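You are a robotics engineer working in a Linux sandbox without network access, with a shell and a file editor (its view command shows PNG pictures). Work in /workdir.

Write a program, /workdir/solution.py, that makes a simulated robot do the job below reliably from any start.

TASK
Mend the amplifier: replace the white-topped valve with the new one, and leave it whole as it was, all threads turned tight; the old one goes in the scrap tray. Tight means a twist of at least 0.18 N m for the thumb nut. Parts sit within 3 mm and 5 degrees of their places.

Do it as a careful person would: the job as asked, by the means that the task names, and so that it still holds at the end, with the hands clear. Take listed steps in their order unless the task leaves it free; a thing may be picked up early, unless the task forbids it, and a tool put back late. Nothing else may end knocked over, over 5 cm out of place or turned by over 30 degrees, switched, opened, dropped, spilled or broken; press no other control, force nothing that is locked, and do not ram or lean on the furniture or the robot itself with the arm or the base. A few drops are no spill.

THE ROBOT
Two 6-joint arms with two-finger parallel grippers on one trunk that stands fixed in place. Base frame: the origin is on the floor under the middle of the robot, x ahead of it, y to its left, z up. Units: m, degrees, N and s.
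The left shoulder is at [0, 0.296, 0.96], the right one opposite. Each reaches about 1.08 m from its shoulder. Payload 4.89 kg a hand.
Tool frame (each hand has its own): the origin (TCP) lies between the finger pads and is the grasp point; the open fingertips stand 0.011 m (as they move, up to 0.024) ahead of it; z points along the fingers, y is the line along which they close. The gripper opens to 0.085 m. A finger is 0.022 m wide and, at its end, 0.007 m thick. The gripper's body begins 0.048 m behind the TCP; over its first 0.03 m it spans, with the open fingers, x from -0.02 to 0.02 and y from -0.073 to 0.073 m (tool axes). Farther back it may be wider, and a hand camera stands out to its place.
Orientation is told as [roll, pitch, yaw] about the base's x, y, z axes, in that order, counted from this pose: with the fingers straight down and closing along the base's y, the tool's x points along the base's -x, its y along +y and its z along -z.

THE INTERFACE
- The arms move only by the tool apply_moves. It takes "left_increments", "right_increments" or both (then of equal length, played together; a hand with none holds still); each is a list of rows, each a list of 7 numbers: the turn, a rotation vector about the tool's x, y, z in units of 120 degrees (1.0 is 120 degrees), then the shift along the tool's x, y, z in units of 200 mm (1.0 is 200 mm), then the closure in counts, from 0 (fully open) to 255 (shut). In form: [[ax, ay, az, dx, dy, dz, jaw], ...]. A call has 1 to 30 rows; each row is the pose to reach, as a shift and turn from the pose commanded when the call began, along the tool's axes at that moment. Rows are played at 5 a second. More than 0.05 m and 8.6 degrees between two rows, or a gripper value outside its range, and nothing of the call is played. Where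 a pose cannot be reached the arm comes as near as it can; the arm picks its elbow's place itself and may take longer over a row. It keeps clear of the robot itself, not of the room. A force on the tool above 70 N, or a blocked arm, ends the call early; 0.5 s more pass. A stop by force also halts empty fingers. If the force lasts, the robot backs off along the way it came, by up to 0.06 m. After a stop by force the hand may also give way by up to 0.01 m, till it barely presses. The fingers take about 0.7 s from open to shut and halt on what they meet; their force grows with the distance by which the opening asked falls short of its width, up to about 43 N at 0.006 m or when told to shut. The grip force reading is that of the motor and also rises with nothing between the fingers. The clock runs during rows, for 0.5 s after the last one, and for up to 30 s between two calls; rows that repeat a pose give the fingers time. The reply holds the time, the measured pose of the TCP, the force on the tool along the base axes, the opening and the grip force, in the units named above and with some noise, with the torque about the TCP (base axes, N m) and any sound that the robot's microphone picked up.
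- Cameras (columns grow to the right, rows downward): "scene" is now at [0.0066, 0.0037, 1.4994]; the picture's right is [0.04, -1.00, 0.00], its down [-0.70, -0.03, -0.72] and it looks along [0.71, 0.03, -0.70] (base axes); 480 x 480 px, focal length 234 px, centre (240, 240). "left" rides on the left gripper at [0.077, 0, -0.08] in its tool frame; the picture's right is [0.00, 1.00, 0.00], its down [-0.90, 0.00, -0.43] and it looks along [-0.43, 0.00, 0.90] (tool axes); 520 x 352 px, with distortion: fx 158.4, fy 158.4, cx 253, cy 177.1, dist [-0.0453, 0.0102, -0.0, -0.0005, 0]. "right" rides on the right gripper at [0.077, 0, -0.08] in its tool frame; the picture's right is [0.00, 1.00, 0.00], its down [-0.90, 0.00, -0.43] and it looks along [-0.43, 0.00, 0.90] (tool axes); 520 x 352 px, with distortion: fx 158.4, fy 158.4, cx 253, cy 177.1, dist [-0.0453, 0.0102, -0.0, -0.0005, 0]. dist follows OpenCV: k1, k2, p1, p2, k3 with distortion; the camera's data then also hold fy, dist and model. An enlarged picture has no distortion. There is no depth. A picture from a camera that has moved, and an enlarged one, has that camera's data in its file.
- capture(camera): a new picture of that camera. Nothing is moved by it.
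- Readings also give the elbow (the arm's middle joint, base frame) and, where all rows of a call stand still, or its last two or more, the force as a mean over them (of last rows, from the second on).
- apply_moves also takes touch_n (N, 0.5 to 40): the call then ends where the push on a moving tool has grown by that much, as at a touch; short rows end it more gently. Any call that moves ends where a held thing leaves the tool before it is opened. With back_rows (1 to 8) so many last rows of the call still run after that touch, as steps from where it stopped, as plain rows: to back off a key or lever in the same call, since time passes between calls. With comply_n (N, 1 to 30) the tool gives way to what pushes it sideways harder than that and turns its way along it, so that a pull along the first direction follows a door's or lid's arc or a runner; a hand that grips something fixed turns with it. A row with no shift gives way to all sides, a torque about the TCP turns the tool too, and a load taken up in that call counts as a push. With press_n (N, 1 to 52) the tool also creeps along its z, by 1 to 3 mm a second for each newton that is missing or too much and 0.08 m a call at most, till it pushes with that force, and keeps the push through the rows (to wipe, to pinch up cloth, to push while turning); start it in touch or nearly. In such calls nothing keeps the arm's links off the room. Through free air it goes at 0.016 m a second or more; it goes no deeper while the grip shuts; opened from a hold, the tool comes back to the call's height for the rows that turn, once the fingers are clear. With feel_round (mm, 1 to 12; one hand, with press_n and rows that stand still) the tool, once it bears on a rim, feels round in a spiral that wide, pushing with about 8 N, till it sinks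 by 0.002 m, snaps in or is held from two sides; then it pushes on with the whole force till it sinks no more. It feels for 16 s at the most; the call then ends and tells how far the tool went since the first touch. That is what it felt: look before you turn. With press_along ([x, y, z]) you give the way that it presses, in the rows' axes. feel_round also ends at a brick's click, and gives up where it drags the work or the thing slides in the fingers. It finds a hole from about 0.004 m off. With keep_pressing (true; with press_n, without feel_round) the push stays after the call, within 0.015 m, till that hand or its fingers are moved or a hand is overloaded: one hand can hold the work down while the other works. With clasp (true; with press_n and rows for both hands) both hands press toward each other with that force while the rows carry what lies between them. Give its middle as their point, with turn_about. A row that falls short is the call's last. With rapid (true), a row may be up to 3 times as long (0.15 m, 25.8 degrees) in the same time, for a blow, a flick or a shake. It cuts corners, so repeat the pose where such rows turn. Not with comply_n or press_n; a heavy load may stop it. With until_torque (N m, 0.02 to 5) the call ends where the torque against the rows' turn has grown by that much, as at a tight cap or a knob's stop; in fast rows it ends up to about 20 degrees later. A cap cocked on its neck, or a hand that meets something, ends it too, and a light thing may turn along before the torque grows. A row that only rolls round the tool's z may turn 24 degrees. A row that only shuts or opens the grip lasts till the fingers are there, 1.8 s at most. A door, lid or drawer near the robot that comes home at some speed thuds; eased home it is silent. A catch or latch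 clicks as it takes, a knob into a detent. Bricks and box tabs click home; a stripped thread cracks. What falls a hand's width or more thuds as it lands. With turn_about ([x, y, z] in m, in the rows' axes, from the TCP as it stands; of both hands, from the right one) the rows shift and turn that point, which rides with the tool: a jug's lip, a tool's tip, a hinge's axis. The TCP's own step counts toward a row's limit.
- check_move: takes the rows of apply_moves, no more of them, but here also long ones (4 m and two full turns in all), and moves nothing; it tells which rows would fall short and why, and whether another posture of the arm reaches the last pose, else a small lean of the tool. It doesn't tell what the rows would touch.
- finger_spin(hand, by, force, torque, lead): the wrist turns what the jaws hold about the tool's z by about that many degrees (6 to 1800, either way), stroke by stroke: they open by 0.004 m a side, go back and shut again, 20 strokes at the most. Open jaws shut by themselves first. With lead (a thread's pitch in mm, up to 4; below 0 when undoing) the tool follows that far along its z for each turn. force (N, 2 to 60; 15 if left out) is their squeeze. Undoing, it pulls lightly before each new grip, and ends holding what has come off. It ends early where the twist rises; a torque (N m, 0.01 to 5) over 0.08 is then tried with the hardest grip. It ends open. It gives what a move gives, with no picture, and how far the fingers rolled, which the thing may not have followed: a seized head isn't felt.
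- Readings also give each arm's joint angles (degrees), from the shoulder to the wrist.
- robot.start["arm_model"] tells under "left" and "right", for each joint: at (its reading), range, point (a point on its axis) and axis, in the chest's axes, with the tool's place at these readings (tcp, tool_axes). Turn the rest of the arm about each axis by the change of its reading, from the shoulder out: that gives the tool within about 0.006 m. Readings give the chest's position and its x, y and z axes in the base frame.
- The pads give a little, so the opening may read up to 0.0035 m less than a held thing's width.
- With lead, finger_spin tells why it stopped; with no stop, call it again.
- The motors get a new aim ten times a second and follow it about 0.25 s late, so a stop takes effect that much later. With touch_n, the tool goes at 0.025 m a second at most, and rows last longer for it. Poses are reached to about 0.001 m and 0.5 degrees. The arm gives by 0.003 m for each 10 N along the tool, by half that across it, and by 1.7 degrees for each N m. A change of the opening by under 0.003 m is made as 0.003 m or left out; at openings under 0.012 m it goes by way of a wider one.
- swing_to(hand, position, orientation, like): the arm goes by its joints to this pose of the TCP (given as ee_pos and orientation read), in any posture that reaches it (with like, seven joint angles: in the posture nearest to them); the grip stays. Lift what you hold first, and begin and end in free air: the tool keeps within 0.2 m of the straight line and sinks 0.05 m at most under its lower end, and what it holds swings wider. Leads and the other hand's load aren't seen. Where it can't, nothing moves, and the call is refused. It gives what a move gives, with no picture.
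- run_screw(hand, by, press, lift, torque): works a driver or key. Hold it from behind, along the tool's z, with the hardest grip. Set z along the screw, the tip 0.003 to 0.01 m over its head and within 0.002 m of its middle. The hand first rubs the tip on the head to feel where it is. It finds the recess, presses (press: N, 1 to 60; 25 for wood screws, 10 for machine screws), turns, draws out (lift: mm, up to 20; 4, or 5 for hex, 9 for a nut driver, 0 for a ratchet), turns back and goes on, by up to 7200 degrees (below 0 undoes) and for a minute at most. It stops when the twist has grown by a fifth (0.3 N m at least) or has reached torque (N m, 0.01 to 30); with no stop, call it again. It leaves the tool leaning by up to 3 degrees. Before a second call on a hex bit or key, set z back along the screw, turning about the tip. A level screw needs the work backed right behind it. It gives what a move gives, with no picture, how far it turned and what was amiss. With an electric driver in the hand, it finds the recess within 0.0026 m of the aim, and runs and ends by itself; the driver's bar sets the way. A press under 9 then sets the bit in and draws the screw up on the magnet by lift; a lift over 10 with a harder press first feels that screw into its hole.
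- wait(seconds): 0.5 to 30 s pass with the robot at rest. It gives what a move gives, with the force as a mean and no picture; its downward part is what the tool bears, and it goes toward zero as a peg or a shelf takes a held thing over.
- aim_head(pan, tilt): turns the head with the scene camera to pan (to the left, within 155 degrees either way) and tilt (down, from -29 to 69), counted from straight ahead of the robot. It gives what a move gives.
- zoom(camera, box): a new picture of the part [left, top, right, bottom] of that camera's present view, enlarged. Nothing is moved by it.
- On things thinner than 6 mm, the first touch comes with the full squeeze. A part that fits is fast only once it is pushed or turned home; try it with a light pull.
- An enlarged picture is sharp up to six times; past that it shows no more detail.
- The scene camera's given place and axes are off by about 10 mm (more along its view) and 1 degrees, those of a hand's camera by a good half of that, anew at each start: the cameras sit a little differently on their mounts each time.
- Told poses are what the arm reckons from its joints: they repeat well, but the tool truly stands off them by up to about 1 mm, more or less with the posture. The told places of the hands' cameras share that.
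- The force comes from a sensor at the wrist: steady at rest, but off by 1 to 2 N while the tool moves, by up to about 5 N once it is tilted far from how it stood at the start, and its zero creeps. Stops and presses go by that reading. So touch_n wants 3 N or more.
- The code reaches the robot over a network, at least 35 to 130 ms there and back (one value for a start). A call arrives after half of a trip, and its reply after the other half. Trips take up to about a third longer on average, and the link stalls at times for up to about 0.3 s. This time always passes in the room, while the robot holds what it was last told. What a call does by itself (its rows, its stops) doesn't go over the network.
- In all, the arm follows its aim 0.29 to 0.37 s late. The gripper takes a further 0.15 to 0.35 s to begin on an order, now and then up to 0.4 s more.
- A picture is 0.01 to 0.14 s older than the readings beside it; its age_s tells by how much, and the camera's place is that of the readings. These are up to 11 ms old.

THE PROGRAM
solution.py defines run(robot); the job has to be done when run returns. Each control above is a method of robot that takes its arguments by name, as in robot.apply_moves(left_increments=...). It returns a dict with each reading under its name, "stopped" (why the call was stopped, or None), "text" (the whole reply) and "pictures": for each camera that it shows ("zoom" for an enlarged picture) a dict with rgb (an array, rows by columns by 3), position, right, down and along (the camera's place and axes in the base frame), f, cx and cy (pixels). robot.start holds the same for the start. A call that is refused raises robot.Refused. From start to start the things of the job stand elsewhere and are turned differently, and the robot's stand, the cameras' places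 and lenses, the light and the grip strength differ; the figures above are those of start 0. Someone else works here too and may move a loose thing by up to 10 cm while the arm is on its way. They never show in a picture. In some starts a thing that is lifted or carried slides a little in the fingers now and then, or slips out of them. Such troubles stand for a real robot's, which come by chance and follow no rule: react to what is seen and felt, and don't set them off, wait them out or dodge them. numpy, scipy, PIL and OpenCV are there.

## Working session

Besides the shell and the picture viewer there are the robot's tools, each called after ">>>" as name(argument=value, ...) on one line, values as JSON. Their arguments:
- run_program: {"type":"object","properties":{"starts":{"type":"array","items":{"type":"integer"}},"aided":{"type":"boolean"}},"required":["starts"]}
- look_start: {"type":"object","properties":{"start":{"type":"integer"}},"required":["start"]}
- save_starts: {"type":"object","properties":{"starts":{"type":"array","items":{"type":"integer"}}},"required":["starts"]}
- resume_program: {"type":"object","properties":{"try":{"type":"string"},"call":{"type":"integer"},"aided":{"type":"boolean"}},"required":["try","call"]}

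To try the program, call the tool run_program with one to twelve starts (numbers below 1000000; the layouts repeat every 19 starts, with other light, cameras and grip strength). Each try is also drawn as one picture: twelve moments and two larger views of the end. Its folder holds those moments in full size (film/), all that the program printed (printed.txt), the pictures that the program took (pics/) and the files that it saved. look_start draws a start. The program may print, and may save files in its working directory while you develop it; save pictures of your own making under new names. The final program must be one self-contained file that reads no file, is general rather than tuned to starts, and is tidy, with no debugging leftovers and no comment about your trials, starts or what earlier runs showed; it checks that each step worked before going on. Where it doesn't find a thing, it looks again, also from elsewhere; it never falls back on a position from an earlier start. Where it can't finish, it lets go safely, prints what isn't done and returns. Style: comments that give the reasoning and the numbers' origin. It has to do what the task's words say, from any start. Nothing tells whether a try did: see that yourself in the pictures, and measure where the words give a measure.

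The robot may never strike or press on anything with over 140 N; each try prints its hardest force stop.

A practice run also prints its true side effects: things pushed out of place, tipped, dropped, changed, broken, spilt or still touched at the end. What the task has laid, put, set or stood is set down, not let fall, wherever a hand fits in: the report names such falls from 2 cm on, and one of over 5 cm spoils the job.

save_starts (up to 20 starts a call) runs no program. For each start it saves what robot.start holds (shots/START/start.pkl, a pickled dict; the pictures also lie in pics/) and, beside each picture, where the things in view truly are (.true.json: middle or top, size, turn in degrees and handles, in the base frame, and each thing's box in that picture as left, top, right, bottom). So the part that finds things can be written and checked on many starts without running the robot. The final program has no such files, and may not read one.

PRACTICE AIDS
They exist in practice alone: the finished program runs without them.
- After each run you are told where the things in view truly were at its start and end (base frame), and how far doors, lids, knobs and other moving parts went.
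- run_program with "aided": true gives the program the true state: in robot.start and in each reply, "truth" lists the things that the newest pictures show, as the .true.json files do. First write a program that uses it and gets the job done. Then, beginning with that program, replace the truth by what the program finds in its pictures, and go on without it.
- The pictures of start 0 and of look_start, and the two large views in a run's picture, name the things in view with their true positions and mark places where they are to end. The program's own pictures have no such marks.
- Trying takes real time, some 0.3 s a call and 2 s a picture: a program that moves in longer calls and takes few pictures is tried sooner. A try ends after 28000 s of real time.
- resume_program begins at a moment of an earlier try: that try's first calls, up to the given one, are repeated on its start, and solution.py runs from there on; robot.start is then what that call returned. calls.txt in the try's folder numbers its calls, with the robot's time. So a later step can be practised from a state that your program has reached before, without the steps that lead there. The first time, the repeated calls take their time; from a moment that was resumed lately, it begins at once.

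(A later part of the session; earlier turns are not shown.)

```bash
cd /workdir && sed -n 1,450p src/f_job.py
```

```text
# ---------------------------------------------------------------- the job

Place = namedtuple("Place", "shape pose")
Grip = namedtuple("Grip", "tools width gap")    # tool poses, best first; the width held; the opening before
Mark = namedtuple("Mark", "pose amplifier")     # a pose on the amplifier, and where that stood then

BENCH_GUESS = 0.85          # a workbench's usual height; the true one is felt on the cage's top
TRAVEL = 0.21               # TCP over the bench: the fingertips pass 30 mm over the nut
SLIM = 0.042                # an opening at which the fingers hide little from their camera
REST = {"left": (0.40, 0.38, 1.22), "right": (0.40, -0.50, 1.22)}    # out of each other's way

NUT_GRIP = fingertip(NUT_WIDTH) + 0.002     # TCP over the nut's foot: 2 mm under the fingertips
NUT_OPEN = 0.038            # 6 mm of play on either side
CAGE_GRIP = CAGE_HEIGHT - 0.008             # the pads then cover the whole band under the cage's top
CAGE_OPEN, BARS_OPEN = 0.08, 0.0205         # openings round the whole cage, and round two of its bars
CAGE_CARRY = POST_TOP + 0.015 + CAGE_GRIP   # its rim passes 15 mm over the post
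VALVE_GRIP = 0.064          # the pinch over the pins' tips: on the straight part of the glass
VALVE_LEAN = 35             # the camera then sees the valve's pins and key dot
PINCH = 0.010               # the pads' middle lies this far ahead of the TCP

ALL_ROUND = np.array(sorted(range(-165, 181, 15), key=abs))
SIDEWAYS = np.array([90, -90, 70, -70, 110, -110, 45, -45, 135, -135, 20, -20, 160, -160])    # along the bench first

STROKE, PITCH = 310, 0.001  # the wrist rolls 175 degrees each way; the post is threaded M6 x 1
TIGHT = 0.30                # N m: well over the 0.18 asked, given 0.03 of noise in the reading


def hull(gap):
    """Points on the outside of the fingers, links, body and camera, in the tool frame."""
    tip, half = fingertip(gap), gap / 2
    levels = np.array([(0.011, half, tip), (0.011, half + 0.008, tip), (0.011, half + 0.014, tip - 0.02),
                       (0.014, half + 0.02, tip - 0.036), (0.02, half + 0.032, tip - 0.048),
                       (0.02, 0.07, -0.07), (0.038, 0.04, -0.09), (0.045, 0.045, -0.16)])
    levels = np.vstack([np.linspace(a, b, 3, endpoint=False) for a, b in zip(levels, levels[1:])])
    points = [(i * x, j * y, z) for x, y, z in levels for i in (-1, 0, 1) for j in (-1, 1)]
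    points += [(i * x, j * y, z) for x, y, z in levels if z < tip - 0.04 for i in (-1, 1) for j in (-0.5, 0, 0.5)]
    return np.array(points + [(x, y, z) for x in (0.06, 0.10) for y in (-0.025, 0, 0.025) for z in (-0.065, -0.11)])


def wrist(tool):
    """The middles of the wrist's housings: behind the hand, and from there 0.1 m towards the robot."""
    along = tool.R[:, 2]
    inward = np.cross(along, np.cross(along, tool.p * (1, 1, 0)))
    return tool.p - np.outer((0.19, 0.25, 0.24), along) + np.outer((0, 0, 0.1), inward / np.linalg.norm(inward))


def knurl_rise(tilt):
    """How high the middle of the nut's knurl lies over a table, at a tilt in degrees."""
    sine, cosine = np.sin(np.radians(tilt)), np.cos(np.radians(tilt))
    return max((NUT_WIDTH * sine + KNURL_HEIGHT * abs(cosine)) / 2, KNURL_MIDDLE[2] * cosine + 0.007 * sine)


def upper_face(pose):
    """The direction, in its own frame, of a box's uppermost face."""
    return np.sign(pose.R[2]) * (np.arange(3) == np.abs(pose.R[2]).argmax())


class Job:
    def __init__(self, robot):
        self.rig, self.bench = Rig(robot), BENCH_GUESS
        self.places = {}                    # everything that stands about, by name
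        self.valves, self.caged = [-1, 1], True
        self.top_hand, self.valve_hand = self.rig.right, self.rig.left

    def steps(self):
        return [("find the amplifier, the new valve and the tray", self.survey),
                ("take off the thumb nut", self.take_off_nut),
                ("take off the cage", self.take_off_cage),
                ("put the white-topped valve in the tray", self.scrap_old_valve),
                ("fit the new valve", self.fit_new_valve),
                ("put the cage back", self.put_cage_back),
                ("put the nut back and tighten it", self.put_nut_back)]

    # ---- where things are

    def on_amplifier(self, x=0.0, y=0.0, z=0.0):
        return self.places["amplifier"].pose @ Frame(np.eye(3), (x, y, z))

    def update_amplifier(self):
        self.places["amplifier"] = Place(amplifier_shape(self.valves, self.caged), self.on_amplifier())

    def mark(self, pose):
        return Mark(pose, self.on_amplifier())

    def recall(self, mark):
        """Where a part was taken from.  Going back to the very pose that the same hand measured
        cancels the arm's and the camera's errors, so it is kept unless the amplifier has moved."""
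        now = self.on_amplifier()
        if span(now.p, mark.amplifier.p) < 0.005 and abs(wrap(now.yaw - mark.amplifier.yaw)) < 2:
            return mark.pose
        return now @ mark.amplifier.inverse @ mark.pose

    def others(self, name):
        return [place for other, place in self.places.items() if other != name]

    def see(self, arm, name, radius=0.008, swing=3, screens=()):
        """Look for a thing where it was last seen, and note where it is.  False if it is not there."""
        shape, pose = self.places[name]
        view = arm.look(pose(shape.middle), 0.85 * shape.radius + radius + 0.015, [*self.others(name), *screens])
        match = locate(view, shape, pose, radius, swing)
        if match.score > shape.sure:
            self.places[name] = Place(shape, match.pose)
        return match.score > shape.sure

    def overlook(self, arm, point, yaw):
        """Hold the camera 0.3 m over a point, by the first of several ways that the arm can."""
        for back, lean in ((0.03, 0), (0.10, 15), (0.17, 30)):
            for way in (yaw, bearing(point - arm.pivots[0])):
                tool = hand_at(np.r_[point[:2], self.bench + 0.25] - back * heading(way), way, lean)
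                if arm.reaches(tool):
                    return self.travel(arm, tool)
        raise Trouble(f"the {arm.side} camera cannot be brought over {np.round(point, 2)}")

    def look_round(self, arm, point, radius, name, height=TRAVEL):
        """Up to two near views of a point, from sides as far apart as the arm allows."""
        views, yaws = [], []
        for yaw in bearing(point - arm.pivots[0]) + np.array([40, -40, 0, 80, -80]):
            tool = hand_at(np.r_[point[:2], self.bench + height], yaw)
            if len(views) < 2 and arm.reaches(tool):
                self.travel(arm, tool)
                view = arm.look(point, radius, self.others(name))
                views += [view] if view.shows(point[None])[0] else []
        return views

    def look_over_bench(self):
        self.rig.face(self.on_amplifier().p)
        return self.rig.look(self.on_amplifier().p, 0.55)

    def changes(self, arm, name, size):
        """Where something of about this size now lies that was not there in the head's first look."""
        self.rest(arm)
        views, ticks = (self.first_look, self.look_over_bench()), np.arange(-0.6, 0.6, 0.004)
        views[1].screens = self.others(name)
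        points = self.on_amplifier()(np.stack(np.meshgrid(ticks, ticks, [size / 2]), -1)[:, :, 0])
        before, now = (tones(sample(view.smooth, view.project(points))) for view in views)
        changed = np.linalg.norm(now - before - np.median(now - before, (0, 1)), axis=-1) > 0.4    # grain gives 0.1
        for view in views:
            changed &= view.shows(points.reshape(-1, 3)).reshape(changed.shape)
        return peaks(points, cv2.GaussianBlur(changed.astype(float), (0, 0), size / 0.008) - 0.15, 1.5 * size, 4)

    def find_again(self, arm, name):
        """For a thing that is not where it was: the head looks for it, with the arm out of the way."""
        shape, pose = self.places[name]
        self.rest(arm)
        self.places[name] = self.spot(name, shape, pose.yaw)
        if name == "amplifier":             # all else is measured from it, so it takes a near look as well
            self.overlook(arm, self.on_amplifier().p, self.on_amplifier().yaw)
            self.see(arm, name, 0.03, 8)

    def watch(self, arm, name, **options):
        """True if the thing still is where it was; otherwise it is found again."""
        if self.see(arm, name, **options):
            return True
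        if name == "nut":
            self.find_nut(arm)
        elif name == "cage":
            self.find_cage(arm)
        else:
            self.find_again(arm, name)
        return False

    def in_hand(self, arm, shape, expected, view):
        """Where the held thing sits in the fingers, as a pose in the tool frame.
        It may have slid down by up to 15 mm or swung about the pads."""
        tool = arm.tool
        pivot = tool @ Frame(np.eye(3), (0, 0, PINCH))
        guesses = [(pivot @ Frame(turn((0, np.radians(swing), 0)), (0, 0, -PINCH)) @ expected).moved(-UP * slide)
                   for swing in (0, -6, 6) for slide in np.arange(-0.002, 0.016, 0.002)]
        matches = search(view, shape, guesses, 0.003, 0.001)
        if not matches:
            return None
        # One view tells little about distance, so of two like matches the nearer to the expected wins.
        best = max(matches, key=lambda match: match.score - 15 * np.linalg.norm(match.pose.p - tool(expected.p)))
        pose = fit([view], shape, best.pose, (0.003, 2)).pose
        return tool.inverse @ pose if judge(view, shape, pose) > SURE else None

    # ---- moving about

    def travel(self, arm, *targets):
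        """Straight up, across, and down to the first target."""
        over = self.bench + TRAVEL
        way = [at_height(tool, over) for tool in (arm.tool, targets[0]) if tool.p[2] < over - 0.005]
        arm.go(*way, *targets)

    def rest(self, arm):
        self.travel(arm, hand_at(np.array(REST[arm.side]), 0))

    def room_for(self, tool, gap, name=None):
        """How far the hand would stay from everything but the named thing."""
        parts = (tool(hull(gap)), 0), (wrist(tool), 0.07)       # the housings' radius, with 2 cm to spare
        return min(shape.distance(pose.inverse(points)) - radius for shape, pose in self.others(name) for points, radius in parts)

    def can_grasp(self, arm, name, grasp, gap, hover=0.06, room=0.008):
        above = drawn_back(grasp, hover)
        return self.room_for(grasp, gap, name) >= room and arm.reaches(at_height(above, self.bench + TRAVEL), above, grasp)

    def best_grasp(self, arm, name, grasps, gap, hover):
        """The first grasp that is in reach and leaves 8 mm of room, or else the roomiest."""
        for grasp in sorted(grasps, key=lambda grasp: -min(self.room_for(grasp, gap, name), 0.008)):
            if self.can_grasp(arm, name, grasp, gap, hover, room=0):
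                return grasp
        raise Trouble(f"the {arm.side} hand does not reach the {name}")

    def pick(self, arm, name, grip_of, hover=0.06):
        """Take hold of a thing.  It is looked at from above and again from between the open
        fingers, since it may have been moved meanwhile.  Returns its pose in the tool frame."""
        doubted = None                      # where it was when the second look failed
        for _ in range(7):
            tools, width, gap = grip_of(self.places[name].pose)
            aim = self.best_grasp(arm, name, tools, gap, hover)
            planned = aim.inverse @ self.places[name].pose

            def grasp():
                return self.places[name].pose @ planned.inverse

            arm.open(gap)
            self.approach(arm, drawn_back(aim, hover))
            if not self.watch(arm, name, radius=0.015, swing=6) or span(aim.p, grasp().p) > 0.008:
                continue
            aim = grasp()
            arm.go(drawn_back(aim, hover - 0.01))
            if not arm.go(aim, step=0.005, touch_n=5):
                seen = self.see(arm, name) and span(aim.p, grasp().p) < 0.004
                if seen or doubted and span(doubted.p, aim.p) < 0.003:      # it had not moved: the view is poor
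                    arm.settle(grasp() if seen else aim)
                    if arm.close_on(width):                                 # the fingers centre it between them
                        return planned.moved((arm.tool.inverse @ (grasp() if seen else aim)).p * (1, 0, 1))
                    arm.release()
                doubted = aim
            arm.go(drawn_back(arm.tool, hover), step=0.015)
        raise Trouble(f"the {name} could not be gripped")

    def approach(self, arm, tool):
        if span(arm.tool.p, tool.p) < 0.03 and np.linalg.norm(turn_of(arm.tool.R.T @ tool.R)) < 0.3:
            arm.go(tool, step=0.02)
        else:
            self.travel(arm, tool)

    def carry(self, arm, tool, height, via=()):
        """In one steady move and no higher than needed, so that what slips out does not fall far.
        Corners are given twice, so that the arm, which lags, does not cut them."""
        first, last = (at_height(end, max(self.bench + height, arm.tool.p[2])) for end in (arm.tool, tool))
        between = [Frame(first.R if span(point, first.p) < span(point, last.p) else last.R, np.r_[point[:2], first.p[2]]) for point in via]
        arm.go(first, first, *between, last, last, tool, step=0.025)

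    def set_down(self, arm, held):
        """Lower the held thing until the bench bears it, let go, and draw back.  Returns its pose."""
        if not arm.feel_down(0.025):
            raise Trouble("nothing bears what is being set down")
        pose = arm.tool @ held
        arm.release()
        arm.go(drawn_back(arm.tool, 0.06), step=0.015)
        return pose

    # ---- looking the job over

    def survey(self):
        """The head camera gives rough places; a hand camera then measures the amplifier."""
        amplifier = amplifier_shape(cage=True, nut=True)
        for way in (self.rig.readings["head pan, tilt"][0], 0, 50, -50):
            guess = Frame.standing(0.65 * heading(way) + self.bench * UP, way)
            if self.places:
                self.rig.face(guess.p)
            rough = locate(self.rig.look(guess.p, 0.7), amplifier, guess, 0.5, 90).pose
            match = locate(self.rig.look(rough(amplifier.middle), 0.2), amplifier, rough, 0.03, 10)
            self.places["amplifier"] = Place(amplifier, match.pose)
            for arm in (self.rig.left, self.rig.right):
                self.rest(arm)
            if match.score > SURE:
                break
        else:
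            raise Trouble("the amplifier is not to be seen")

        self.first_look = self.look_over_bench()
        post = self.on_amplifier(z=CAGE_CARRY + 0.01)
        if not self.top_hand.reaches(hand_at(post.p, post.yaw)):
            self.top_hand = self.rig.left
        self.ensure_calibrated(self.top_hand, [(0, 0, 0.27, 0), (-70, 0, 0.25, 0), (90, 0, 0.24, 0), (0, 0.12, 0.22, 35)])
        fit([self.rig.look(post.p, 0.25)], amplifier, self.on_amplifier(), (0, 0), [match.pose], calibrate=True)
        for name, shape in (("tray", tray_shape()), ("new valve", spare_shape())):
            self.places[name] = self.spot(name, shape, post.yaw)
        self.first_look.screens = list(self.places.values())
        self.choose_spots()

    def spot(self, name, shape, yaw):
        """Find a thing with the head camera: in one wide picture round the amplifier, then with the
        head turned to either side.  The holder is square: its front is the side that faces like yaw."""
        swing = 90 if name == "tray" else 44
        for side, radius in ((0, 0.55), (0.3, 0.3), (-0.3, 0.3)):
            guess = Frame.standing(self.on_amplifier(y=side).p, yaw)
            self.rig.face(guess.p)
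            rough = locate(self.rig.look(guess.p, radius), shape, guess, radius, swing).pose
            view = self.rig.look(rough(shape.middle), shape.radius + 0.05)
            match = locate(view, shape, Frame.standing(rough.p, yaw), 0.015, swing)
            middle = match.pose(shape.middle[None])
            if match.score > SURE and all(other.distance(pose.inverse(middle)) for other, pose in self.others(name)):
                return Place(shape, match.pose)
        raise Trouble(f"the {name} is not to be seen")

    def calibrate(self, arm, stations):
        """Find how the camera really sits on the hand, from several views of the amplifier.
        A station is: yaw from the amplifier's, distance back from the post, height, lean."""
        shape, views, starts = self.places["amplifier"].shape, [], []

        def at_depth(view, depth):          # the camera is off most along its view, which shows as a wrong scale
            arm.mount[2] = depth
            return locate(view, shape, self.on_amplifier(), 0.05, 12), depth

        for yaw, back, height, lean in stations:
            pose = self.on_amplifier()
            tool = hand_at(pose.p + height * UP - back * heading(pose.yaw + yaw), pose.yaw + yaw, lean)
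            if not arm.reaches(tool):
                continue
            self.travel(arm, tool)
            view = arm.look(pose((0.015, 0, 0.08)), 0.12)
            if views:
                match = locate(view, shape, pose, 0.018, 4)
            else:
                tries = [at_depth(view, depth) for depth in np.linspace(-0.024, 0.024, 7)]
                match, arm.mount[2] = max(tries, key=lambda entry: entry[0].score - 2 * abs(entry[1]))
            if match.score > SURE:
                views, starts = views + [view], starts + [match.pose]
                self.places["amplifier"] = Place(shape, match.pose)
        if len(views) >= 2:
            pose = Frame.standing(np.r_[starts[0].p[:2], self.bench], starts[0].yaw)
            pose = fit(views, shape, pose, ((0.02, 0.02, 0.002), (0, 0, 10)), starts, calibrate=True).pose
            if min(judge(view, shape, pose) for view in views) > SURE:
                self.places["amplifier"], self.bench, arm.calibrated = Place(shape, pose), pose.p[2], True
        return arm.calibrated

    def ensure_calibrated(self, arm, stations):
        for _ in range(3):
            if arm.calibrated or self.calibrate(arm, stations):
                return
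            arm.mount[:] = 0
            self.find_again(arm, "amplifier")
        raise Trouble(f"the {arm.side} camera does not see the amplifier")

    def bare_wood(self, arm, points):
        """Which points of the bench show plain wood, from over the amplifier's one end or the other."""
        amplifier, bare = self.on_amplifier(), np.zeros(points.shape[:2], bool)
        near = (np.abs(amplifier.inverse(points)[..., :2]) < (0.08, 0.22)).all(-1)
        arm.open(SLIM)
        ahead = Frame.standing(amplifier.p, bearing(amplifier.p))
        for side in (1, -1):
            with suppress(Trouble):
                self.overlook(arm, ahead((0.07, 0.15 * side, 0)), ahead.yaw)
            view = arm.look(amplifier.p, 1.0, self.places.values())
            colours, shown = sample(view.smooth, view.project(points)), view.shows(points.reshape(-1, 3)).reshape(near.shape)
            tone = tones(colours)
            if (shown & near).any():
                wood = np.median(tone[shown & near], axis=0)
                warm = tone[..., 1:].sum(-1) > 0.72 * wood[1:].sum()    # the grey floor has under half of wood's warmth
                plain = ((tone - wood) / (-0.9, 0.35, 0.45) < 1).all(-1)    # not dark, red or yellow
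                bleached = colours[..., 0] > 0.85 * np.percentile(view.smooth[..., 0], 99.9)    # red clips in a lamp's pool
                bare |= shown & plain & (warm | bleached)
        return cv2.medianBlur(bare.astype(np.uint8), 5)

    def choose_spots(self):
        """Choose where the cage and the nut will wait: on bare wood, well away from its edges,
        near the amplifier, within reach, and not where the valves will be carried."""
        arm, amplifier, cell = self.top_hand, self.on_amplifier(), 0.005
        ticks = np.arange(-100, 101) * cell
        local = np.stack(np.meshgrid(ticks, ticks, [0.0], indexing="ij"), -1)[:, :, 0]
        margin = cv2.distanceTransform(self.bare_wood(arm, amplifier(local)), cv2.DIST_L2, 5) * cell
        for x, y, _ in (amplifier.inverse(self.places[name].pose.p) for name in ("tray", "new valve")):
            for t in np.linspace(0.3, 1, 8):
                margin = np.minimum(margin, np.hypot(local[..., 0] - t * x, local[..., 1] - t * y) - 0.07)

        def best(room, yaws, grip_of):
            """room(yaw) maps the distance to the nearest obstacle; more than 6 cm is of no use."""
            options = [(np.hypot(*local[i, j, :2]) + abs(yaw) / 2000 - 8 * min(free[i, j], 0.06), i, j, yaw)
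                       for yaw in yaws for free in [room(yaw)] for i, j in 4 * np.argwhere(free[::4, ::4] > 0.02)]
            for _, i, j, yaw in sorted(options)[:400]:
                pose = amplifier @ Frame.standing(local[i, j], yaw)
                (grasp, *_), _, gap = grip_of(pose)
                if self.room_for(grasp, gap) > 0.04 and arm.reaches(at_height(grasp, self.bench + TRAVEL), grasp):
                    return pose
            raise Trouble("there is no free place on the bench")

        def room_for_cage(yaw):             # 7 cm more towards the robot: if it topples, it must not go off the bench
            def room(front):
                shifts = np.outer((-0.06, 0, 0.06), heading(yaw + 90)) + front * heading(bearing(amplifier.p) - amplifier.yaw)
                return np.min([np.roll(margin, shift, (0, 1)) for shift in np.round(shifts[:, :2] / cell).astype(int)], 0) - CAGE_WIDTH / 2
            return np.minimum(room(0), np.maximum(room(0.07), 0.021))

        self.cage_spot = best(room_for_cage, range(-90, 91, 15), self.cage_grip)
        from_cage = np.abs(self.cage_spot.inverse(amplifier(local))[..., :2]) - (CAGE_WIDTH / 2, CAGE_LENGTH / 2)
        from_cage = np.linalg.norm(np.maximum(from_cage, 0), axis=-1)
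        self.nut_spot = best(lambda yaw: np.minimum(margin, from_cage) - NUT_WIDTH / 2, [0], self.nut_grip)

    # ---- the thumb nut

    def nut_grip(self, pose):
        """Across its rim, with the fingertips 1.5 mm over what it lies on.  A nut that is not
        upright is best taken with a lean, from the side where the hand can turn it upright."""
        if 12 < pose.tilt < 168:
            tips, leans = bearing(pose.R[:, 2]), (0, 15, 30, -15, -30) if pose.tilt < 60 else (30, 15, 0, -15, -30)
            ways = [(yaw, lean) for yaw in (tips + 180, tips) for lean in leans]
        else:
            ways = [(yaw, 30) for yaw in SIDEWAYS if pose.tilt > 90]
            ways += [(self.on_amplifier().yaw + yaw, lean) for lean in (0, 15, -15, 30, -30) for yaw in ALL_ROUND]
        rise, grasps = knurl_rise(pose.tilt), []
        for yaw, lean in ways:
            # A leaning pad's corner, 11 mm off its middle, is lowest.  It is brought up to 6 mm
            # nearer to a flat nut's middle, or else the pads' ends would squeeze the nut out.
            sine, cosine = np.sin(np.radians(lean)), np.cos(np.radians(lean))
            aside = 0.012 * sine * abs(pose.R[2, 2])
            depth = (rise - 0.0015 - (0.011 - abs(aside)) * abs(sine)) / cosine
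            tool = hand_at(pose(KNURL_MIDDLE), yaw, lean, fingertip(NUT_WIDTH) - depth)
            grasps.append(tool.moved(-aside * tool.R[:, 0]))
        return Grip(grasps, NUT_WIDTH, NUT_OPEN)

    def stand_round_nut(self, arm, post):
        """Stand the open fingers round the nut on the post, at a height felt on the cage's top."""
        arm.open(0.042)
        tool = hand_at(post.p + (fingertip(0.042) + 0.008) * UP, post.yaw)
        arm.go(tool, step=0.005, touch_n=5)
        arm.settle(tool)
        if not arm.feel_down(0.016):
            raise Trouble("the cage's top is not where it was seen")
        top = arm.tool.p[2] - fingertip(arm.gap)
        if abs(top - post.p[2]) > 0.004:
            raise Trouble("the fingers do not get round the nut")
        arm.go(at_height(tool, top + NUT_GRIP))
        return top

    def stroke_start(self, arm, centre, wrist):
        """Wind the open hand back, and bring it onto the post's axis again."""
        arm.open(NUT_WIDTH + 0.011)
        arm.wind(wrist)
        arm.settle(hand_at(centre, orientation_of(arm.tool)[2]))

    def is_threaded(self, arm):
        """Pull lightly: a nut on its thread holds the hand, a free one comes along."""
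        before = arm.tool
        held = arm.lift(0.010, step=0.002, touch_n=4)
        return held and arm.tool.p[2] - before.p[2] < 0.005

    def take_off_nut(self):
        arm = self.top_hand
        for _ in range(4):
            post = self.on_amplifier(z=CHASSIS_TOP + CAGE_HEIGHT)
            self.travel(arm, hand_at(post.p + 0.06 * UP, post.yaw))
            view = arm.look(post.p, 0.05)
            match = locate(view, nut_shape(GREY), post, 0.008, 0)
            if match.score > SURE:
                break
```

```bash
cd /workdir && sed -n 451,910p src/f_job.py
```

```text
            self.find_again(arm, "amplifier")
        else:
            raise Trouble("the nut is not to be seen on the cage")
        top = self.stand_round_nut(arm, match.pose)
        self.bench = top - CHASSIS_TOP - CAGE_HEIGHT
        self.unscrew_nut(arm, np.r_[match.pose.p[:2], top + NUT_GRIP])

    def unscrew_nut(self, arm, centre):
        """The open fingers stand round the nut, with the TCP at the centre."""
        try:
            for _ in range(14):             # about 7 turns, 9 strokes, bring it off
                self.stroke_start(arm, centre, STROKE / 2)
                if not arm.close_on(NUT_WIDTH):
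                    raise Trouble("the nut is not between the fingers")
                arm.roll(-STROKE, -PITCH * STROKE / 360)
                self.nut_home = self.mark(Frame.standing(centre - NUT_GRIP * UP, orientation_of(arm.tool)[2]))
                if not self.is_threaded(arm):
                    break
            else:
                raise Trouble("the nut does not come off")
            self.update_amplifier()
            self.park_nut(arm, Frame(TOOL_DOWN, (0, 0, NUT_GRIP - 0.005)))
        except Slipped:
            self.update_amplifier()
            self.find_nut(arm)
            self.put_nut_aside(arm)

    def nut_is_cornered(self, arm):
        """True if the cage leaves the fingers no room round a nut that fell beside it."""
        pose = self.places["nut"].pose
        return self.caged and not any(self.can_grasp(arm, "nut", grasp, NUT_OPEN, room=0.003) for grasp in self.nut_grip(pose).tools)

    def put_nut_aside(self, arm):
        """Bring a fallen nut to its spot, unless it lies well where it is or has to wait for the cage to go."""
        for _ in range(5):
            pose = self.places["nut"].pose
            clear = cage_shape().distance(self.cage_spot.inverse(pose.p[None])) > NUT_WIDTH
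            if pose.tilt < 12 and pose.p[2] < self.bench + 0.01 and clear:
                return
            if self.nut_is_cornered(arm) and pose.p[2] < self.bench + CHASSIS_TOP + 0.03:
                return
            try:
                self.park_nut(arm, self.pick(arm, "nut", self.nut_grip))
            except Slipped:
                self.find_nut(arm)
        raise Trouble("the nut cannot be laid aside")

    def park_nut(self, arm, held):
        """Lay the held nut on its spot, collar down.  Near the bench the hand can lean only from
        -60 to 30 degrees, so a nut that is upside down is first stood on its rim."""
        upright = np.degrees(np.arctan2(-held.R[0, 2], -held.R[2, 2]))      # the lean that would set it upright
        leans = [lean for lean in wrap(upright + np.array([90, -90, 180])) if -67 < lean < 37]
        flat = -85 < upright < 55 or not leans                              # from 25 degrees it drops flat by itself
        lean, knurl = np.clip(upright if flat else leans[0], -60, 30), held(KNURL_MIDDLE)
        yaws = self.on_amplifier().yaw + ALL_ROUND if abs(lean) < 10 else SIDEWAYS
        tools = [hand_at(self.nut_spot.p + 0.024 * UP, yaw, lean) for yaw in yaws]
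        tools = [tool.moved(-tool.R @ knurl) for tool in tools]
        if not flat:                        # it has to be taken up again from the right side
            tools = [tool for tool in tools if self.can_grasp(arm, "nut", self.nut_grip(tool @ held).tools[0], NUT_OPEN)] or tools
        self.carry_nut(arm, self.best_grasp(arm, "nut", tools, NUT_OPEN, 0.06))
        foot = np.r_[self.set_down(arm, held).p[:2], self.bench]
        self.places["nut"] = Place(nut_shape(WOOD), Frame.standing(foot, 0))
        if abs(upright) > 10:
            self.find_nut(arm)

    def carry_nut(self, arm, tool):
        """To and from the post it goes along the cage and over the chassis' end, not over the
        narrow gap before the transformers, from which no fingers could get it back."""
        ends = [self.on_amplifier().inverse(p) for p in (arm.tool.p, tool.p)]
        inner, outer = sorted(ends, key=lambda p: np.hypot(*p[:2]))
        via = [self.on_amplifier(0, np.copysign(0.135, outer[1])).p] * int(abs(inner[1]) < 0.12 < abs(outer[1]))
        self.carry(arm, tool, POST_TOP + 0.008 + fingertip(NUT_WIDTH) if span(*ends) > 0.05 else 0.07, via)

    def find_nut(self, arm):
        """It lies on the bench, the chassis or the cage: at a point just over one of these that
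        shows as brass from all sides, most likely near the hand.  A closer look tells how it lies."""
        near, yaw, views = arm.tool.p, self.on_amplifier().yaw, []
        arm.open(SLIM)
        for shift in ((0, 0, 0), (0.08, 0.12, 0), (0.08, -0.12, 0)):
            with suppress(Trouble):
                self.overlook(arm, near + shift, yaw)
                views.append(arm.look(near, 1.0, self.others("nut")))
        ticks = np.arange(-0.5, 0.5, 0.004)
        levels = self.bench + np.array([0, CHASSIS_TOP] + [CHASSIS_TOP + CAGE_HEIGHT] * self.caged)
        points = np.stack(np.meshgrid(near[0] + ticks, near[1] + ticks, levels + 0.01), -1)
        votes = sum((view.votes_for_brass(points.reshape(-1, 3)) for view in views), np.zeros(points.size // 3))
        votes = votes.reshape(points.shape[:3])
        votes = cv2.GaussianBlur(votes, (0, 0), 2) - cv2.GaussianBlur(np.maximum(votes, 0), (0, 0), 8)    # small patches
        votes = (votes > 0.2) * (votes + 3 - 4 * np.linalg.norm((points - near)[..., :2], axis=-1))
        shape = nut_shape().plain()
        for best in peaks(points, votes, 0.03):
            guesses = [Frame.standing(best + (knurl_rise(tilt) - 0.01) * UP, way) @ tipped(tilt, KNURL_MIDDLE)
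                       for tilt in (0, 25, 50, 70, 90, 110, 130, 155, 180) for way in range(0, 360, 20 if tilt % 180 else 360)]
            views = self.look_round(arm, best, 0.045, "nut")
            found = resolve(views, shape, guesses, 0.02, self.bench, Frame(TOOL_DOWN, 2 * KNURL_MIDDLE), [view.only_brass() for view in views])
            if found.quality > FITS:
                self.places["nut"] = Place(shape, found.pose)
                return
        raise Trouble("the nut is not to be seen")

    def put_nut_back(self):
        arm = self.top_hand
        for _ in range(10):
            if self.nut_is_cornered(arm):
                self.take_off_cage()
                self.put_cage_back()
            try:
                held = self.pick(arm, "nut", self.nut_grip)
                if held.R[2, 2] > -0.98:    # not upright and square in the fingers: lay it so and take it anew
                    self.park_nut(arm, held)
                    continue
                del self.places["nut"]
                self.start_nut(arm, held)
                centre = self.recall(self.nut_home).p + (NUT_GRIP + 0.0005) * UP
                if self.run_nut_down(arm, centre) and self.nut_is_down(arm, centre):
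                    return self.rest(arm)
                self.unscrew_nut(arm, centre)   # it is cocked, or has not taken the thread
            except Slipped:
                self.find_nut(arm)
        raise Trouble("the nut does not go onto the post")

    def start_nut(self, arm, held):
        """Bring the nut to the post, with the wrist wound back, and turn it until the thread takes."""
        post = at_height(self.recall(self.nut_home), self.bench + POST_TOP)
        over = hand_at(post.p + (NUT_GRIP + 0.008) * UP, post.yaw)
        self.carry_nut(arm, over)
        for _ in range(4):
            held = self.in_hand(arm, nut_shape().plain(), held, arm.look(arm.tool(held.p), 0.03)) or held
            tool = hand_at(post.p, orientation_of(arm.tool)[2])
            tool = tool.moved(0.003 * UP - tool.R @ held.p)
            arm.go(tool, step=0.005)
            arm.settle(tool)
            arm.feel_down(0.014)
            for _ in range(2):              # about the nut's own axis, which allows only short rows
                arm.roll(STROKE / 2, step=8, press_n=4, until_torque=0.2, turn_about=[*held.p[:2].tolist(), 0])
            if self.is_threaded(arm):
                return
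            arm.feel_down(0.014)
            if arm.tool(held.p)[2] < post.p[2] - 0.0025:    # safe on the post's plain tip: grip it further round
                self.stroke_start(arm, arm.tool.p, 0)
                arm.close_on(NUT_WIDTH)
            arm.lift(0.012)
            arm.wind(-STROKE / 2)
        raise Trouble("the nut does not take the thread")

    def run_nut_down(self, arm, centre):
        """Long strokes until it binds, then the wrist's own tightening.  True if it took the full twist."""
        for _ in range(14):
            self.stroke_start(arm, centre, -STROKE / 2)
            if not arm.close_on(NUT_WIDTH):
                raise Slipped("the nut is no longer on the post")
            if arm.roll(STROKE, PITCH * STROKE / 360, until_torque=0.2):
                self.stroke_start(arm, centre, -60)
                if arm.tighten(TIGHT, PITCH):
                    return True
        return False

    def nut_is_down(self, arm, centre):
        """Feel with the fingertips that the nut's top is no higher than it is when it bears on the cage."""
        arm.open(NUT_OPEN)
        round_nut = arm.tool
        arm.lift(NUT_HEIGHT + 0.01)
        arm.open(0.014)
        arm.feel_down(0.02)
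        down = arm.tool.p[2] - fingertip(arm.gap) < centre[2] - NUT_GRIP + NUT_HEIGHT + 0.002
        arm.lift(0.01)
        arm.open(NUT_OPEN)
        if not down:
            arm.go(round_nut, step=0.005)
        return down

    # ---- the cage

    def cage_grip(self, pose):
        """From the face that is uppermost, first the way round that winds the wrist less.  A cage that
        has to be turned by 90 degrees is taken with a lean of 30 towards the face that is to come up."""
        face, tools = upper_face(pose), []
        if face[0]:                         # too tall to span: the fingertips go between the bars, 2 mm deep
            closing, point, ahead = (0, 1, 0), face * CAGE_WIDTH / 2 + BARS_MIDDLE * UP, fingertip(BARS_OPEN) - 0.002
            width, gap = BAR_PITCH + BAR_WIDTH, BARS_OPEN
        else:
            closing, point, ahead = (1, 0, 0), (face * (0, CAGE_LENGTH, CAGE_HEIGHT) + CAGE_HEIGHT * UP) / 2, CAGE_GRIP - CAGE_HEIGHT
            width, gap = CAGE_WIDTH, CAGE_OPEN
        for goal in [UP] if face[2] >= 0 else np.array([(0, 1, 0), (0, -1, 0)]):
            along = -face if face @ goal else -face * np.cos(np.pi / 6) - goal / 2
            axes = [np.c_[np.cross(y, along), y, along] for y in (np.array(closing), -np.array(closing))]
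            tools += [pose @ Frame(R, point - ahead * along) for R in axes if R[:, 0] @ goal > -0.1]    # the camera ends on top
        unwound = bearing(pose.p - self.top_hand.pivots[0])
        tools.sort(key=lambda tool: abs(wrap(orientation_of(tool)[2] - unwound)))
        shifts = (0, 0.035, -0.035) if face[2] > 0 else (0,)    # off the middle if a valve stands beside it
        return Grip([tool.moved(shift * pose.R[:, 1]) for shift in shifts for tool in tools], width, gap)

    def pick_cage(self, arm):
        if self.caged:
            seated = Frame(np.eye(3), CHASSIS_TOP * UP)
            self.cage_held = self.pick(arm, "amplifier", lambda pose: self.cage_grip(pose @ seated), 0.07) @ seated
            self.cage_home, self.caged = self.mark(self.on_amplifier() @ seated), False
            self.update_amplifier()
        else:
            self.cage_held = self.pick(arm, "cage", self.cage_grip, 0.07)
            del self.places["cage"]
        return self.cage_held

    def take_off_cage(self):
        arm = self.top_hand
        for _ in range(7):
            try:
                self.park_cage(arm, self.pick_cage(arm))
            except Slipped:
                self.find_cage(arm)
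            pose = self.places["cage"].pose
            if pose.tilt < 4 and pose.p[2] < self.bench + 0.005 and span(pose.p, self.cage_spot.p) < 0.05:
                self.put_nut_aside(arm)
                return self.rest(arm)
        raise Trouble("the cage cannot be stood aside")

    def park_cage(self, arm, held):
        """Stand the held cage on its spot, turned as little from the plan as the arm allows.
        One that is upside down is first stood on its end."""
        start, shape = arm.tool @ held, fallen_cage_shape()
        pitch = -np.copysign(90, held.R[2, 1]) if upper_face(start)[2] < 0 else 0
        yaws = self.cage_spot.yaw + np.array(sorted(ALL_ROUND, key=lambda yaw: abs(wrap(yaw, 180))))
        tools = [shape.resting(self.cage_spot.p + 0.015 * UP, yaw, 0, pitch) @ held.inverse for yaw in yaws]
        self.carry_cage(arm, self.best_grasp(arm, "cage", tools, arm.opening, 0.06), held)
        self.places["cage"] = self.cage_on_bench(self.set_down(arm, held))

    def cage_on_bench(self, pose):
        """The cage lying flat on the bench, on the face that is lowest in the pose."""
        face = upper_face(pose)
        shape = cage_shape(WOOD) if face[2] > 0 else fallen_cage_shape()
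        axes, rise = turn(np.cross(pose.R @ face, UP)) @ pose.R, np.abs(face) @ (shape.bounds[1] - shape.middle)
        return Place(shape, Frame(axes, np.r_[pose(shape.middle)[:2], self.bench + rise] - axes @ shape.middle))

    def carry_cage(self, arm, tool, held):
        """It is high only while it passes over the post and a valve; then it goes down a slope past
        the chassis' end, and it never goes nearer to the bench's edge than it must.  If it slips
        out, it then neither falls far nor tumbles off the bench."""
        amplifier = self.on_amplifier()
        inner, outer = sorted((arm.tool, tool), key=lambda end: span(end(held.p), amplifier.p))
        (_, y0, _), (x1, y1, _) = (amplifier.inverse(end(held.p)) for end in (inner, outer))
        tilt = max((end @ held).tilt for end in (inner, outer))
        if abs(y0) < 0.02 and abs(y1) > 0.19 and tilt < 5:
            way = [at_height(inner, self.bench + CAGE_CARRY)] * 2
            for y, z in ((0.145, CAGE_CARRY), (0.225, CAGE_GRIP + 0.07)):   # its end is 9 mm past the valve, 23 past the chassis
                way.append(Frame(inner.R, amplifier((max(x1 * y / abs(y1), 0.025), y * np.sign(y1), z))))
            way.append(at_height(outer, way[-1].p[2]))
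            arm.go(*way[::-1 if inner is tool else 1], tool, step=0.025)
        elif y0 * y1 > 0 and abs(y0) > 0.2:
            self.carry(arm, tool, tool.p[2] - self.bench + 0.05)
        else:
            self.carry(arm, tool, CAGE_CARRY + CAGE_LENGTH / 2 * np.sin(np.radians(min(tilt, 30))))

    def find_cage(self, arm):
        """It is where the bench has changed or, on the amplifier, under where it was last.  Two near views tell how it lies."""
        shape = fallen_cage_shape()
        last = self.places.pop("cage").pose if "cage" in self.places else arm.tool @ self.cage_held
        tilts = [(roll, 0) for roll in (0, 25, 50, 70, 90, 115, 180)] + [(0, 25), (0, 50), (0, 90), (90, 25), (90, -25)]
        points = self.changes(arm, "cage", 0.08)
        arm.open(SLIM)
        post, under = self.on_amplifier(z=0.1).p, np.r_[last(shape.middle)[:2], self.bench + 0.1]
        for point in [under, *points, post] if span(under, post) < 0.18 else [*points, under, post]:
            levels = (0, CHASSIS_TOP, 0.1) if span(point, post) < 0.2 else (0,)
            guesses = [shape.resting(np.r_[point[:2], self.bench + level], way, *tilt)
                       for level in levels for way in range(0, 360, 12) for tilt in tilts]
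            views = self.look_round(arm, point, 0.16, "cage", 0.26)
            found = resolve(views, shape, guesses, 0.07, self.bench, Frame(TOOL_DOWN, CAGE_HEIGHT * UP), detailed=fallen_cage_shape(True))
            inside = found.pose(np.mgrid[-24:25:12, -72:73:12, 7:80:18].reshape(3, -1).T * MM)
            if found.quality > FITS + 0.05 and views[0].is_dark(inside):    # the pale chassis has like edges
                ends = found.pose, found.pose @ Frame.standing((0, 0, 0), 180)      # alike: take it to have turned the less
                pose = max(ends, key=lambda end: np.trace(last.R.T @ end.R))
                flat = self.cage_on_bench(pose)
                error = flat.pose.inverse @ pose            # within 4 degrees and 6 mm, the bench is the better measure
                level = np.linalg.norm(turn_of(error.R)) < 0.07 and np.linalg.norm(error(shape.middle) - shape.middle) < 0.006
                self.places["cage"] = flat if level else Place(shape, pose)
                return
        raise Trouble("the cage is not to be seen")

    def put_cage_back(self):
        arm = self.top_hand
        for _ in range(6):
            try:
                if self.seat_cage(arm):
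                    return
            except Slipped:
                self.find_cage(arm)
        raise Trouble("the cage does not go onto its pins")

    def seat_cage(self, arm):
        self.overlook(arm, self.on_amplifier().p, self.on_amplifier().yaw)
        self.watch(arm, "amplifier")
        held = self.pick_cage(arm)
        if held.R[2, 2] > -0.98:            # it had fallen over, and is not held from its top
            self.park_cage(arm, held)
            return False
        home = self.recall(self.cage_home)

        def hold_at(height, **options):
            nonlocal held
            held = self.in_hand(arm, cage_shape().plain(), held, arm.look(arm.tool.p, 0.08)) or held
            tool = home.moved(height * UP) @ held.inverse
            if not arm.go(tool, step=0.005, touch_n=5):
                arm.settle(tool)

        clear = POST_TOP - CHASSIS_TOP + 0.015
        self.carry_cage(arm, home.moved(clear * UP) @ held.inverse, held)
        hold_at(clear - 0.005)
        for _ in range(3):
            hold_at(0.02)
            arm.feel_down(0.03)
            arm.press_down(8)
            if (arm.tool @ held).p[2] - home.p[2] < 0.003:
                break
        else:
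            raise Trouble("the cage does not go onto its pins")
        arm.release()
        arm.lift(0.07, step=0.015)
        self.caged = True
        self.update_amplifier()
        self.watch(arm, "amplifier")
        return True

    # ---- the valves

    def valve_grip(self, pose, foot=0.0):
        """From the side of its key dot, turned away from the post: by 15 degrees, or by more
        if it stands in its holder (foot) with something beside it."""
        skews, gap = ((15, 25, 35), 0.05) if foot else ((15,), 0.044)
        point = pose((0, 0, foot + VALVE_GRIP))
        return Grip([hand_at(point, pose.yaw - self.side * skew, VALVE_LEAN, PINCH) for skew in skews], GLASS_WIDTH, gap)

    def seat(self, lift=0.0):
        """The pose of a valve that is home in the old one's socket."""
        return self.on_amplifier(0, self.side * SOCKET_Y, CHASSIS_TOP - PIN_LENGTH + lift)

    def scrap_old_valve(self):
        arm = self.valve_hand
        stations = [(-15, 0.10, 0.22, 20), (-60, 0.10, 0.22, 35), (20, 0.10, 0.22, 35), (-15, 0.09, 0.17, 35)]
        if not arm.calibrated:
            self.ensure_calibrated(arm, stations)
        else:
            self.overlook(arm, self.on_amplifier().p, self.on_amplifier().yaw)
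            self.watch(arm, "amplifier")
        view = arm.look(self.on_amplifier(z=0.1).p, 0.08)
        cap = np.mgrid[-7:8:7, -7:8:7, 81:82].reshape(3, -1).T * MM + (0, 0, CHASSIS_TOP - PIN_LENGTH)
        self.side = max((-1, 1), key=lambda side: np.median(view.colours(self.on_amplifier(y=side * SOCKET_Y)(cap))))
        self.valves.remove(self.side)
        self.update_amplifier()
        self.places["old valve"] = Place(valve_shape(WHITE), self.seat())
        self.see(arm, "amplifier")
        held = self.pick(arm, "old valve", self.valve_grip)
        del self.places["old valve"]
        arm.lift(0.034, step=0.003)
        self.lay_in_tray(arm, held)

    def lay_in_tray(self, arm, held):
        """Turn the valve level and lay it down lengthwise, so that it does not fall over."""
        def laying(slope, skew):
            tray, sine, cosine = self.places["tray"].pose, np.sin(np.radians(slope)), np.cos(np.radians(slope))
            rise = max(0.016 * cosine + (VALVE_GRIP - PIN_LENGTH) * sine, VALVE_GRIP * sine)    # on its base or its pins
            point = tray.p + (VALVE_GRIP - VALVE_HEIGHT / 2) * cosine * heading(tray.yaw + skew) + (TRAY_FLOOR + rise) * UP
            return hand_at(point, tray.yaw + skew, VALVE_LEAN - 90 + slope, PINCH)

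        # A far tray is reached only with the valve sloping or askew; at 90 degrees it is stood on its pins.
        ways = [(slope, end + skew) for slope in (3, 15, 27, 90) for skew in (0, 10, -10, 20, -20, 30, -30) for end in (180, 0)]
        for _ in range(4):
            for slope, skew in ways:
                aim = laying(slope, skew)
                between = hand_at(np.r_[(arm.tool.p + aim.p)[:2] / 2, self.bench + 0.2], orientation_of(arm.tool)[2], slope / 3)
                way = [at_height(arm.tool, self.bench + 0.19), between, at_height(aim, self.bench + 0.17), aim.moved(0.04 * UP)]
                if arm.reaches(*way, aim.moved(-0.02 * UP)):
                    break
            else:
                raise Trouble("the tray is out of reach")
            arm.go(*way, step=0.025)
            seen = self.watch(arm, "tray", radius=0.015, swing=5, screens=[(valve_shape(), arm.tool @ held)])
            if seen and span(aim.p, laying(slope, skew).p) < 0.010:
                break
        else:
            raise Trouble("the tray is not to be seen")
        arm.feel_down(0.05)
        arm.open(0.044)
        arm.lift(0.1, step=0.02)
        if not self.tray_is_filled(arm):
            raise Slipped("the old valve is not in the tray")

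    def tray_is_filled(self, arm):
        """A valve covers a fifth of the tray's floor, and is far less red (0.2 against 2)."""
        tray = self.places["tray"].pose
        points = tray(np.mgrid[-60:61:3, -42:43:3, 15:16].reshape(3, -1).T * MM)
        view = arm.look(tray.p, 0.1)
        red = tones(view.colours(points))[view.shows(points), 1]
        return (red < 0.8).sum() > 0.03 * len(points)

    def fit_new_valve(self):
        arm, shape, foot = self.valve_hand, valve_shape(), HOLDER_TOP - PIN_LENGTH
        held = self.pick(arm, "new valve", lambda pose: self.valve_grip(pose, foot))
        held = held @ Frame(np.eye(3), foot * UP)
        self.places["holder"] = Place(holder_shape(), self.places.pop("new valve").pose)
        arm.lift(0.025, step=0.005)
        way = [self.on_amplifier(-0.01, 0.17 * self.side, CHASSIS_TOP + 0.022), self.seat(PIN_LENGTH + 0.022)]
        arm.go(at_height(arm.tool, (way[0] @ held.inverse).p[2]), *(pose @ held.inverse for pose in way), step=0.02)
        for attempt in range(4):
            for lift in (PIN_LENGTH + 0.008, PIN_LENGTH + 0.003):
                held = self.in_hand(arm, shape, held, arm.look((arm.tool @ held)((0, 0, 0.02)), 0.04)) or held
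                self.see(arm, "amplifier", screens=[(shape, arm.tool @ held)])
                tool = self.seat(lift) @ held.inverse
                arm.go(tool, step=0.005)
                arm.settle(tool)
            arm.feel_down(0.02)
            arm.press_down(24, rows=14)
            held = self.in_hand(arm, shape, held, arm.look(self.seat(0.02).p, 0.04)) or held
            if (arm.tool @ held).p[2] - self.seat().p[2] < 0.002:
                break
            arm.go(self.seat(PIN_LENGTH + 0.012) @ held.inverse, step=0.003)
        else:
            raise Trouble("the new valve does not go into the socket")
        arm.open(0.044)
        arm.go(drawn_back(arm.tool, 0.07), step=0.015)
        self.valves.append(self.side)
        self.update_amplifier()
        self.see(arm, "amplifier")
        self.rest(arm)

    # ---- giving up

    def let_go(self, arm):
        """Lower whatever the hand still holds until something bears it, and take the hand away."""
        with suppress(Trouble, Slipped):
            if arm.load and arm.tool.R[2, 2] > -0.75:       # leaning far, it might meet something with its wrist, unfelt
                arm.go(hand_at(arm.tool.p + 0.1 * UP, orientation_of(arm.tool)[2]), step=0.02)
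            if arm.load and not arm.lift(self.bench + 0.03 - arm.tool.p[2], step=0.005, touch_n=3.5):
                arm.feel_down(0.03)
        with suppress(Trouble):
            if arm.reading("gripper_force") > 5:
                arm.release()
            arm.go(drawn_back(arm.tool, 0.05), step=0.015)
        with suppress(Trouble):
            self.rest(arm)


def run(robot):
    job = Job(robot)
    steps = job.steps()
    for k, (_, step) in enumerate(steps):
        try:
            step()
        except Exception as trouble:        # whatever went wrong, nothing may be left hanging in a hand
            for arm in (job.rig.left, job.rig.right):
                job.let_go(arm)
            print(f"Stopped, because {trouble}. Not done: {'; '.join(name for name, _ in steps[k:])}.")
            return
    print("The amplifier is mended.")
```

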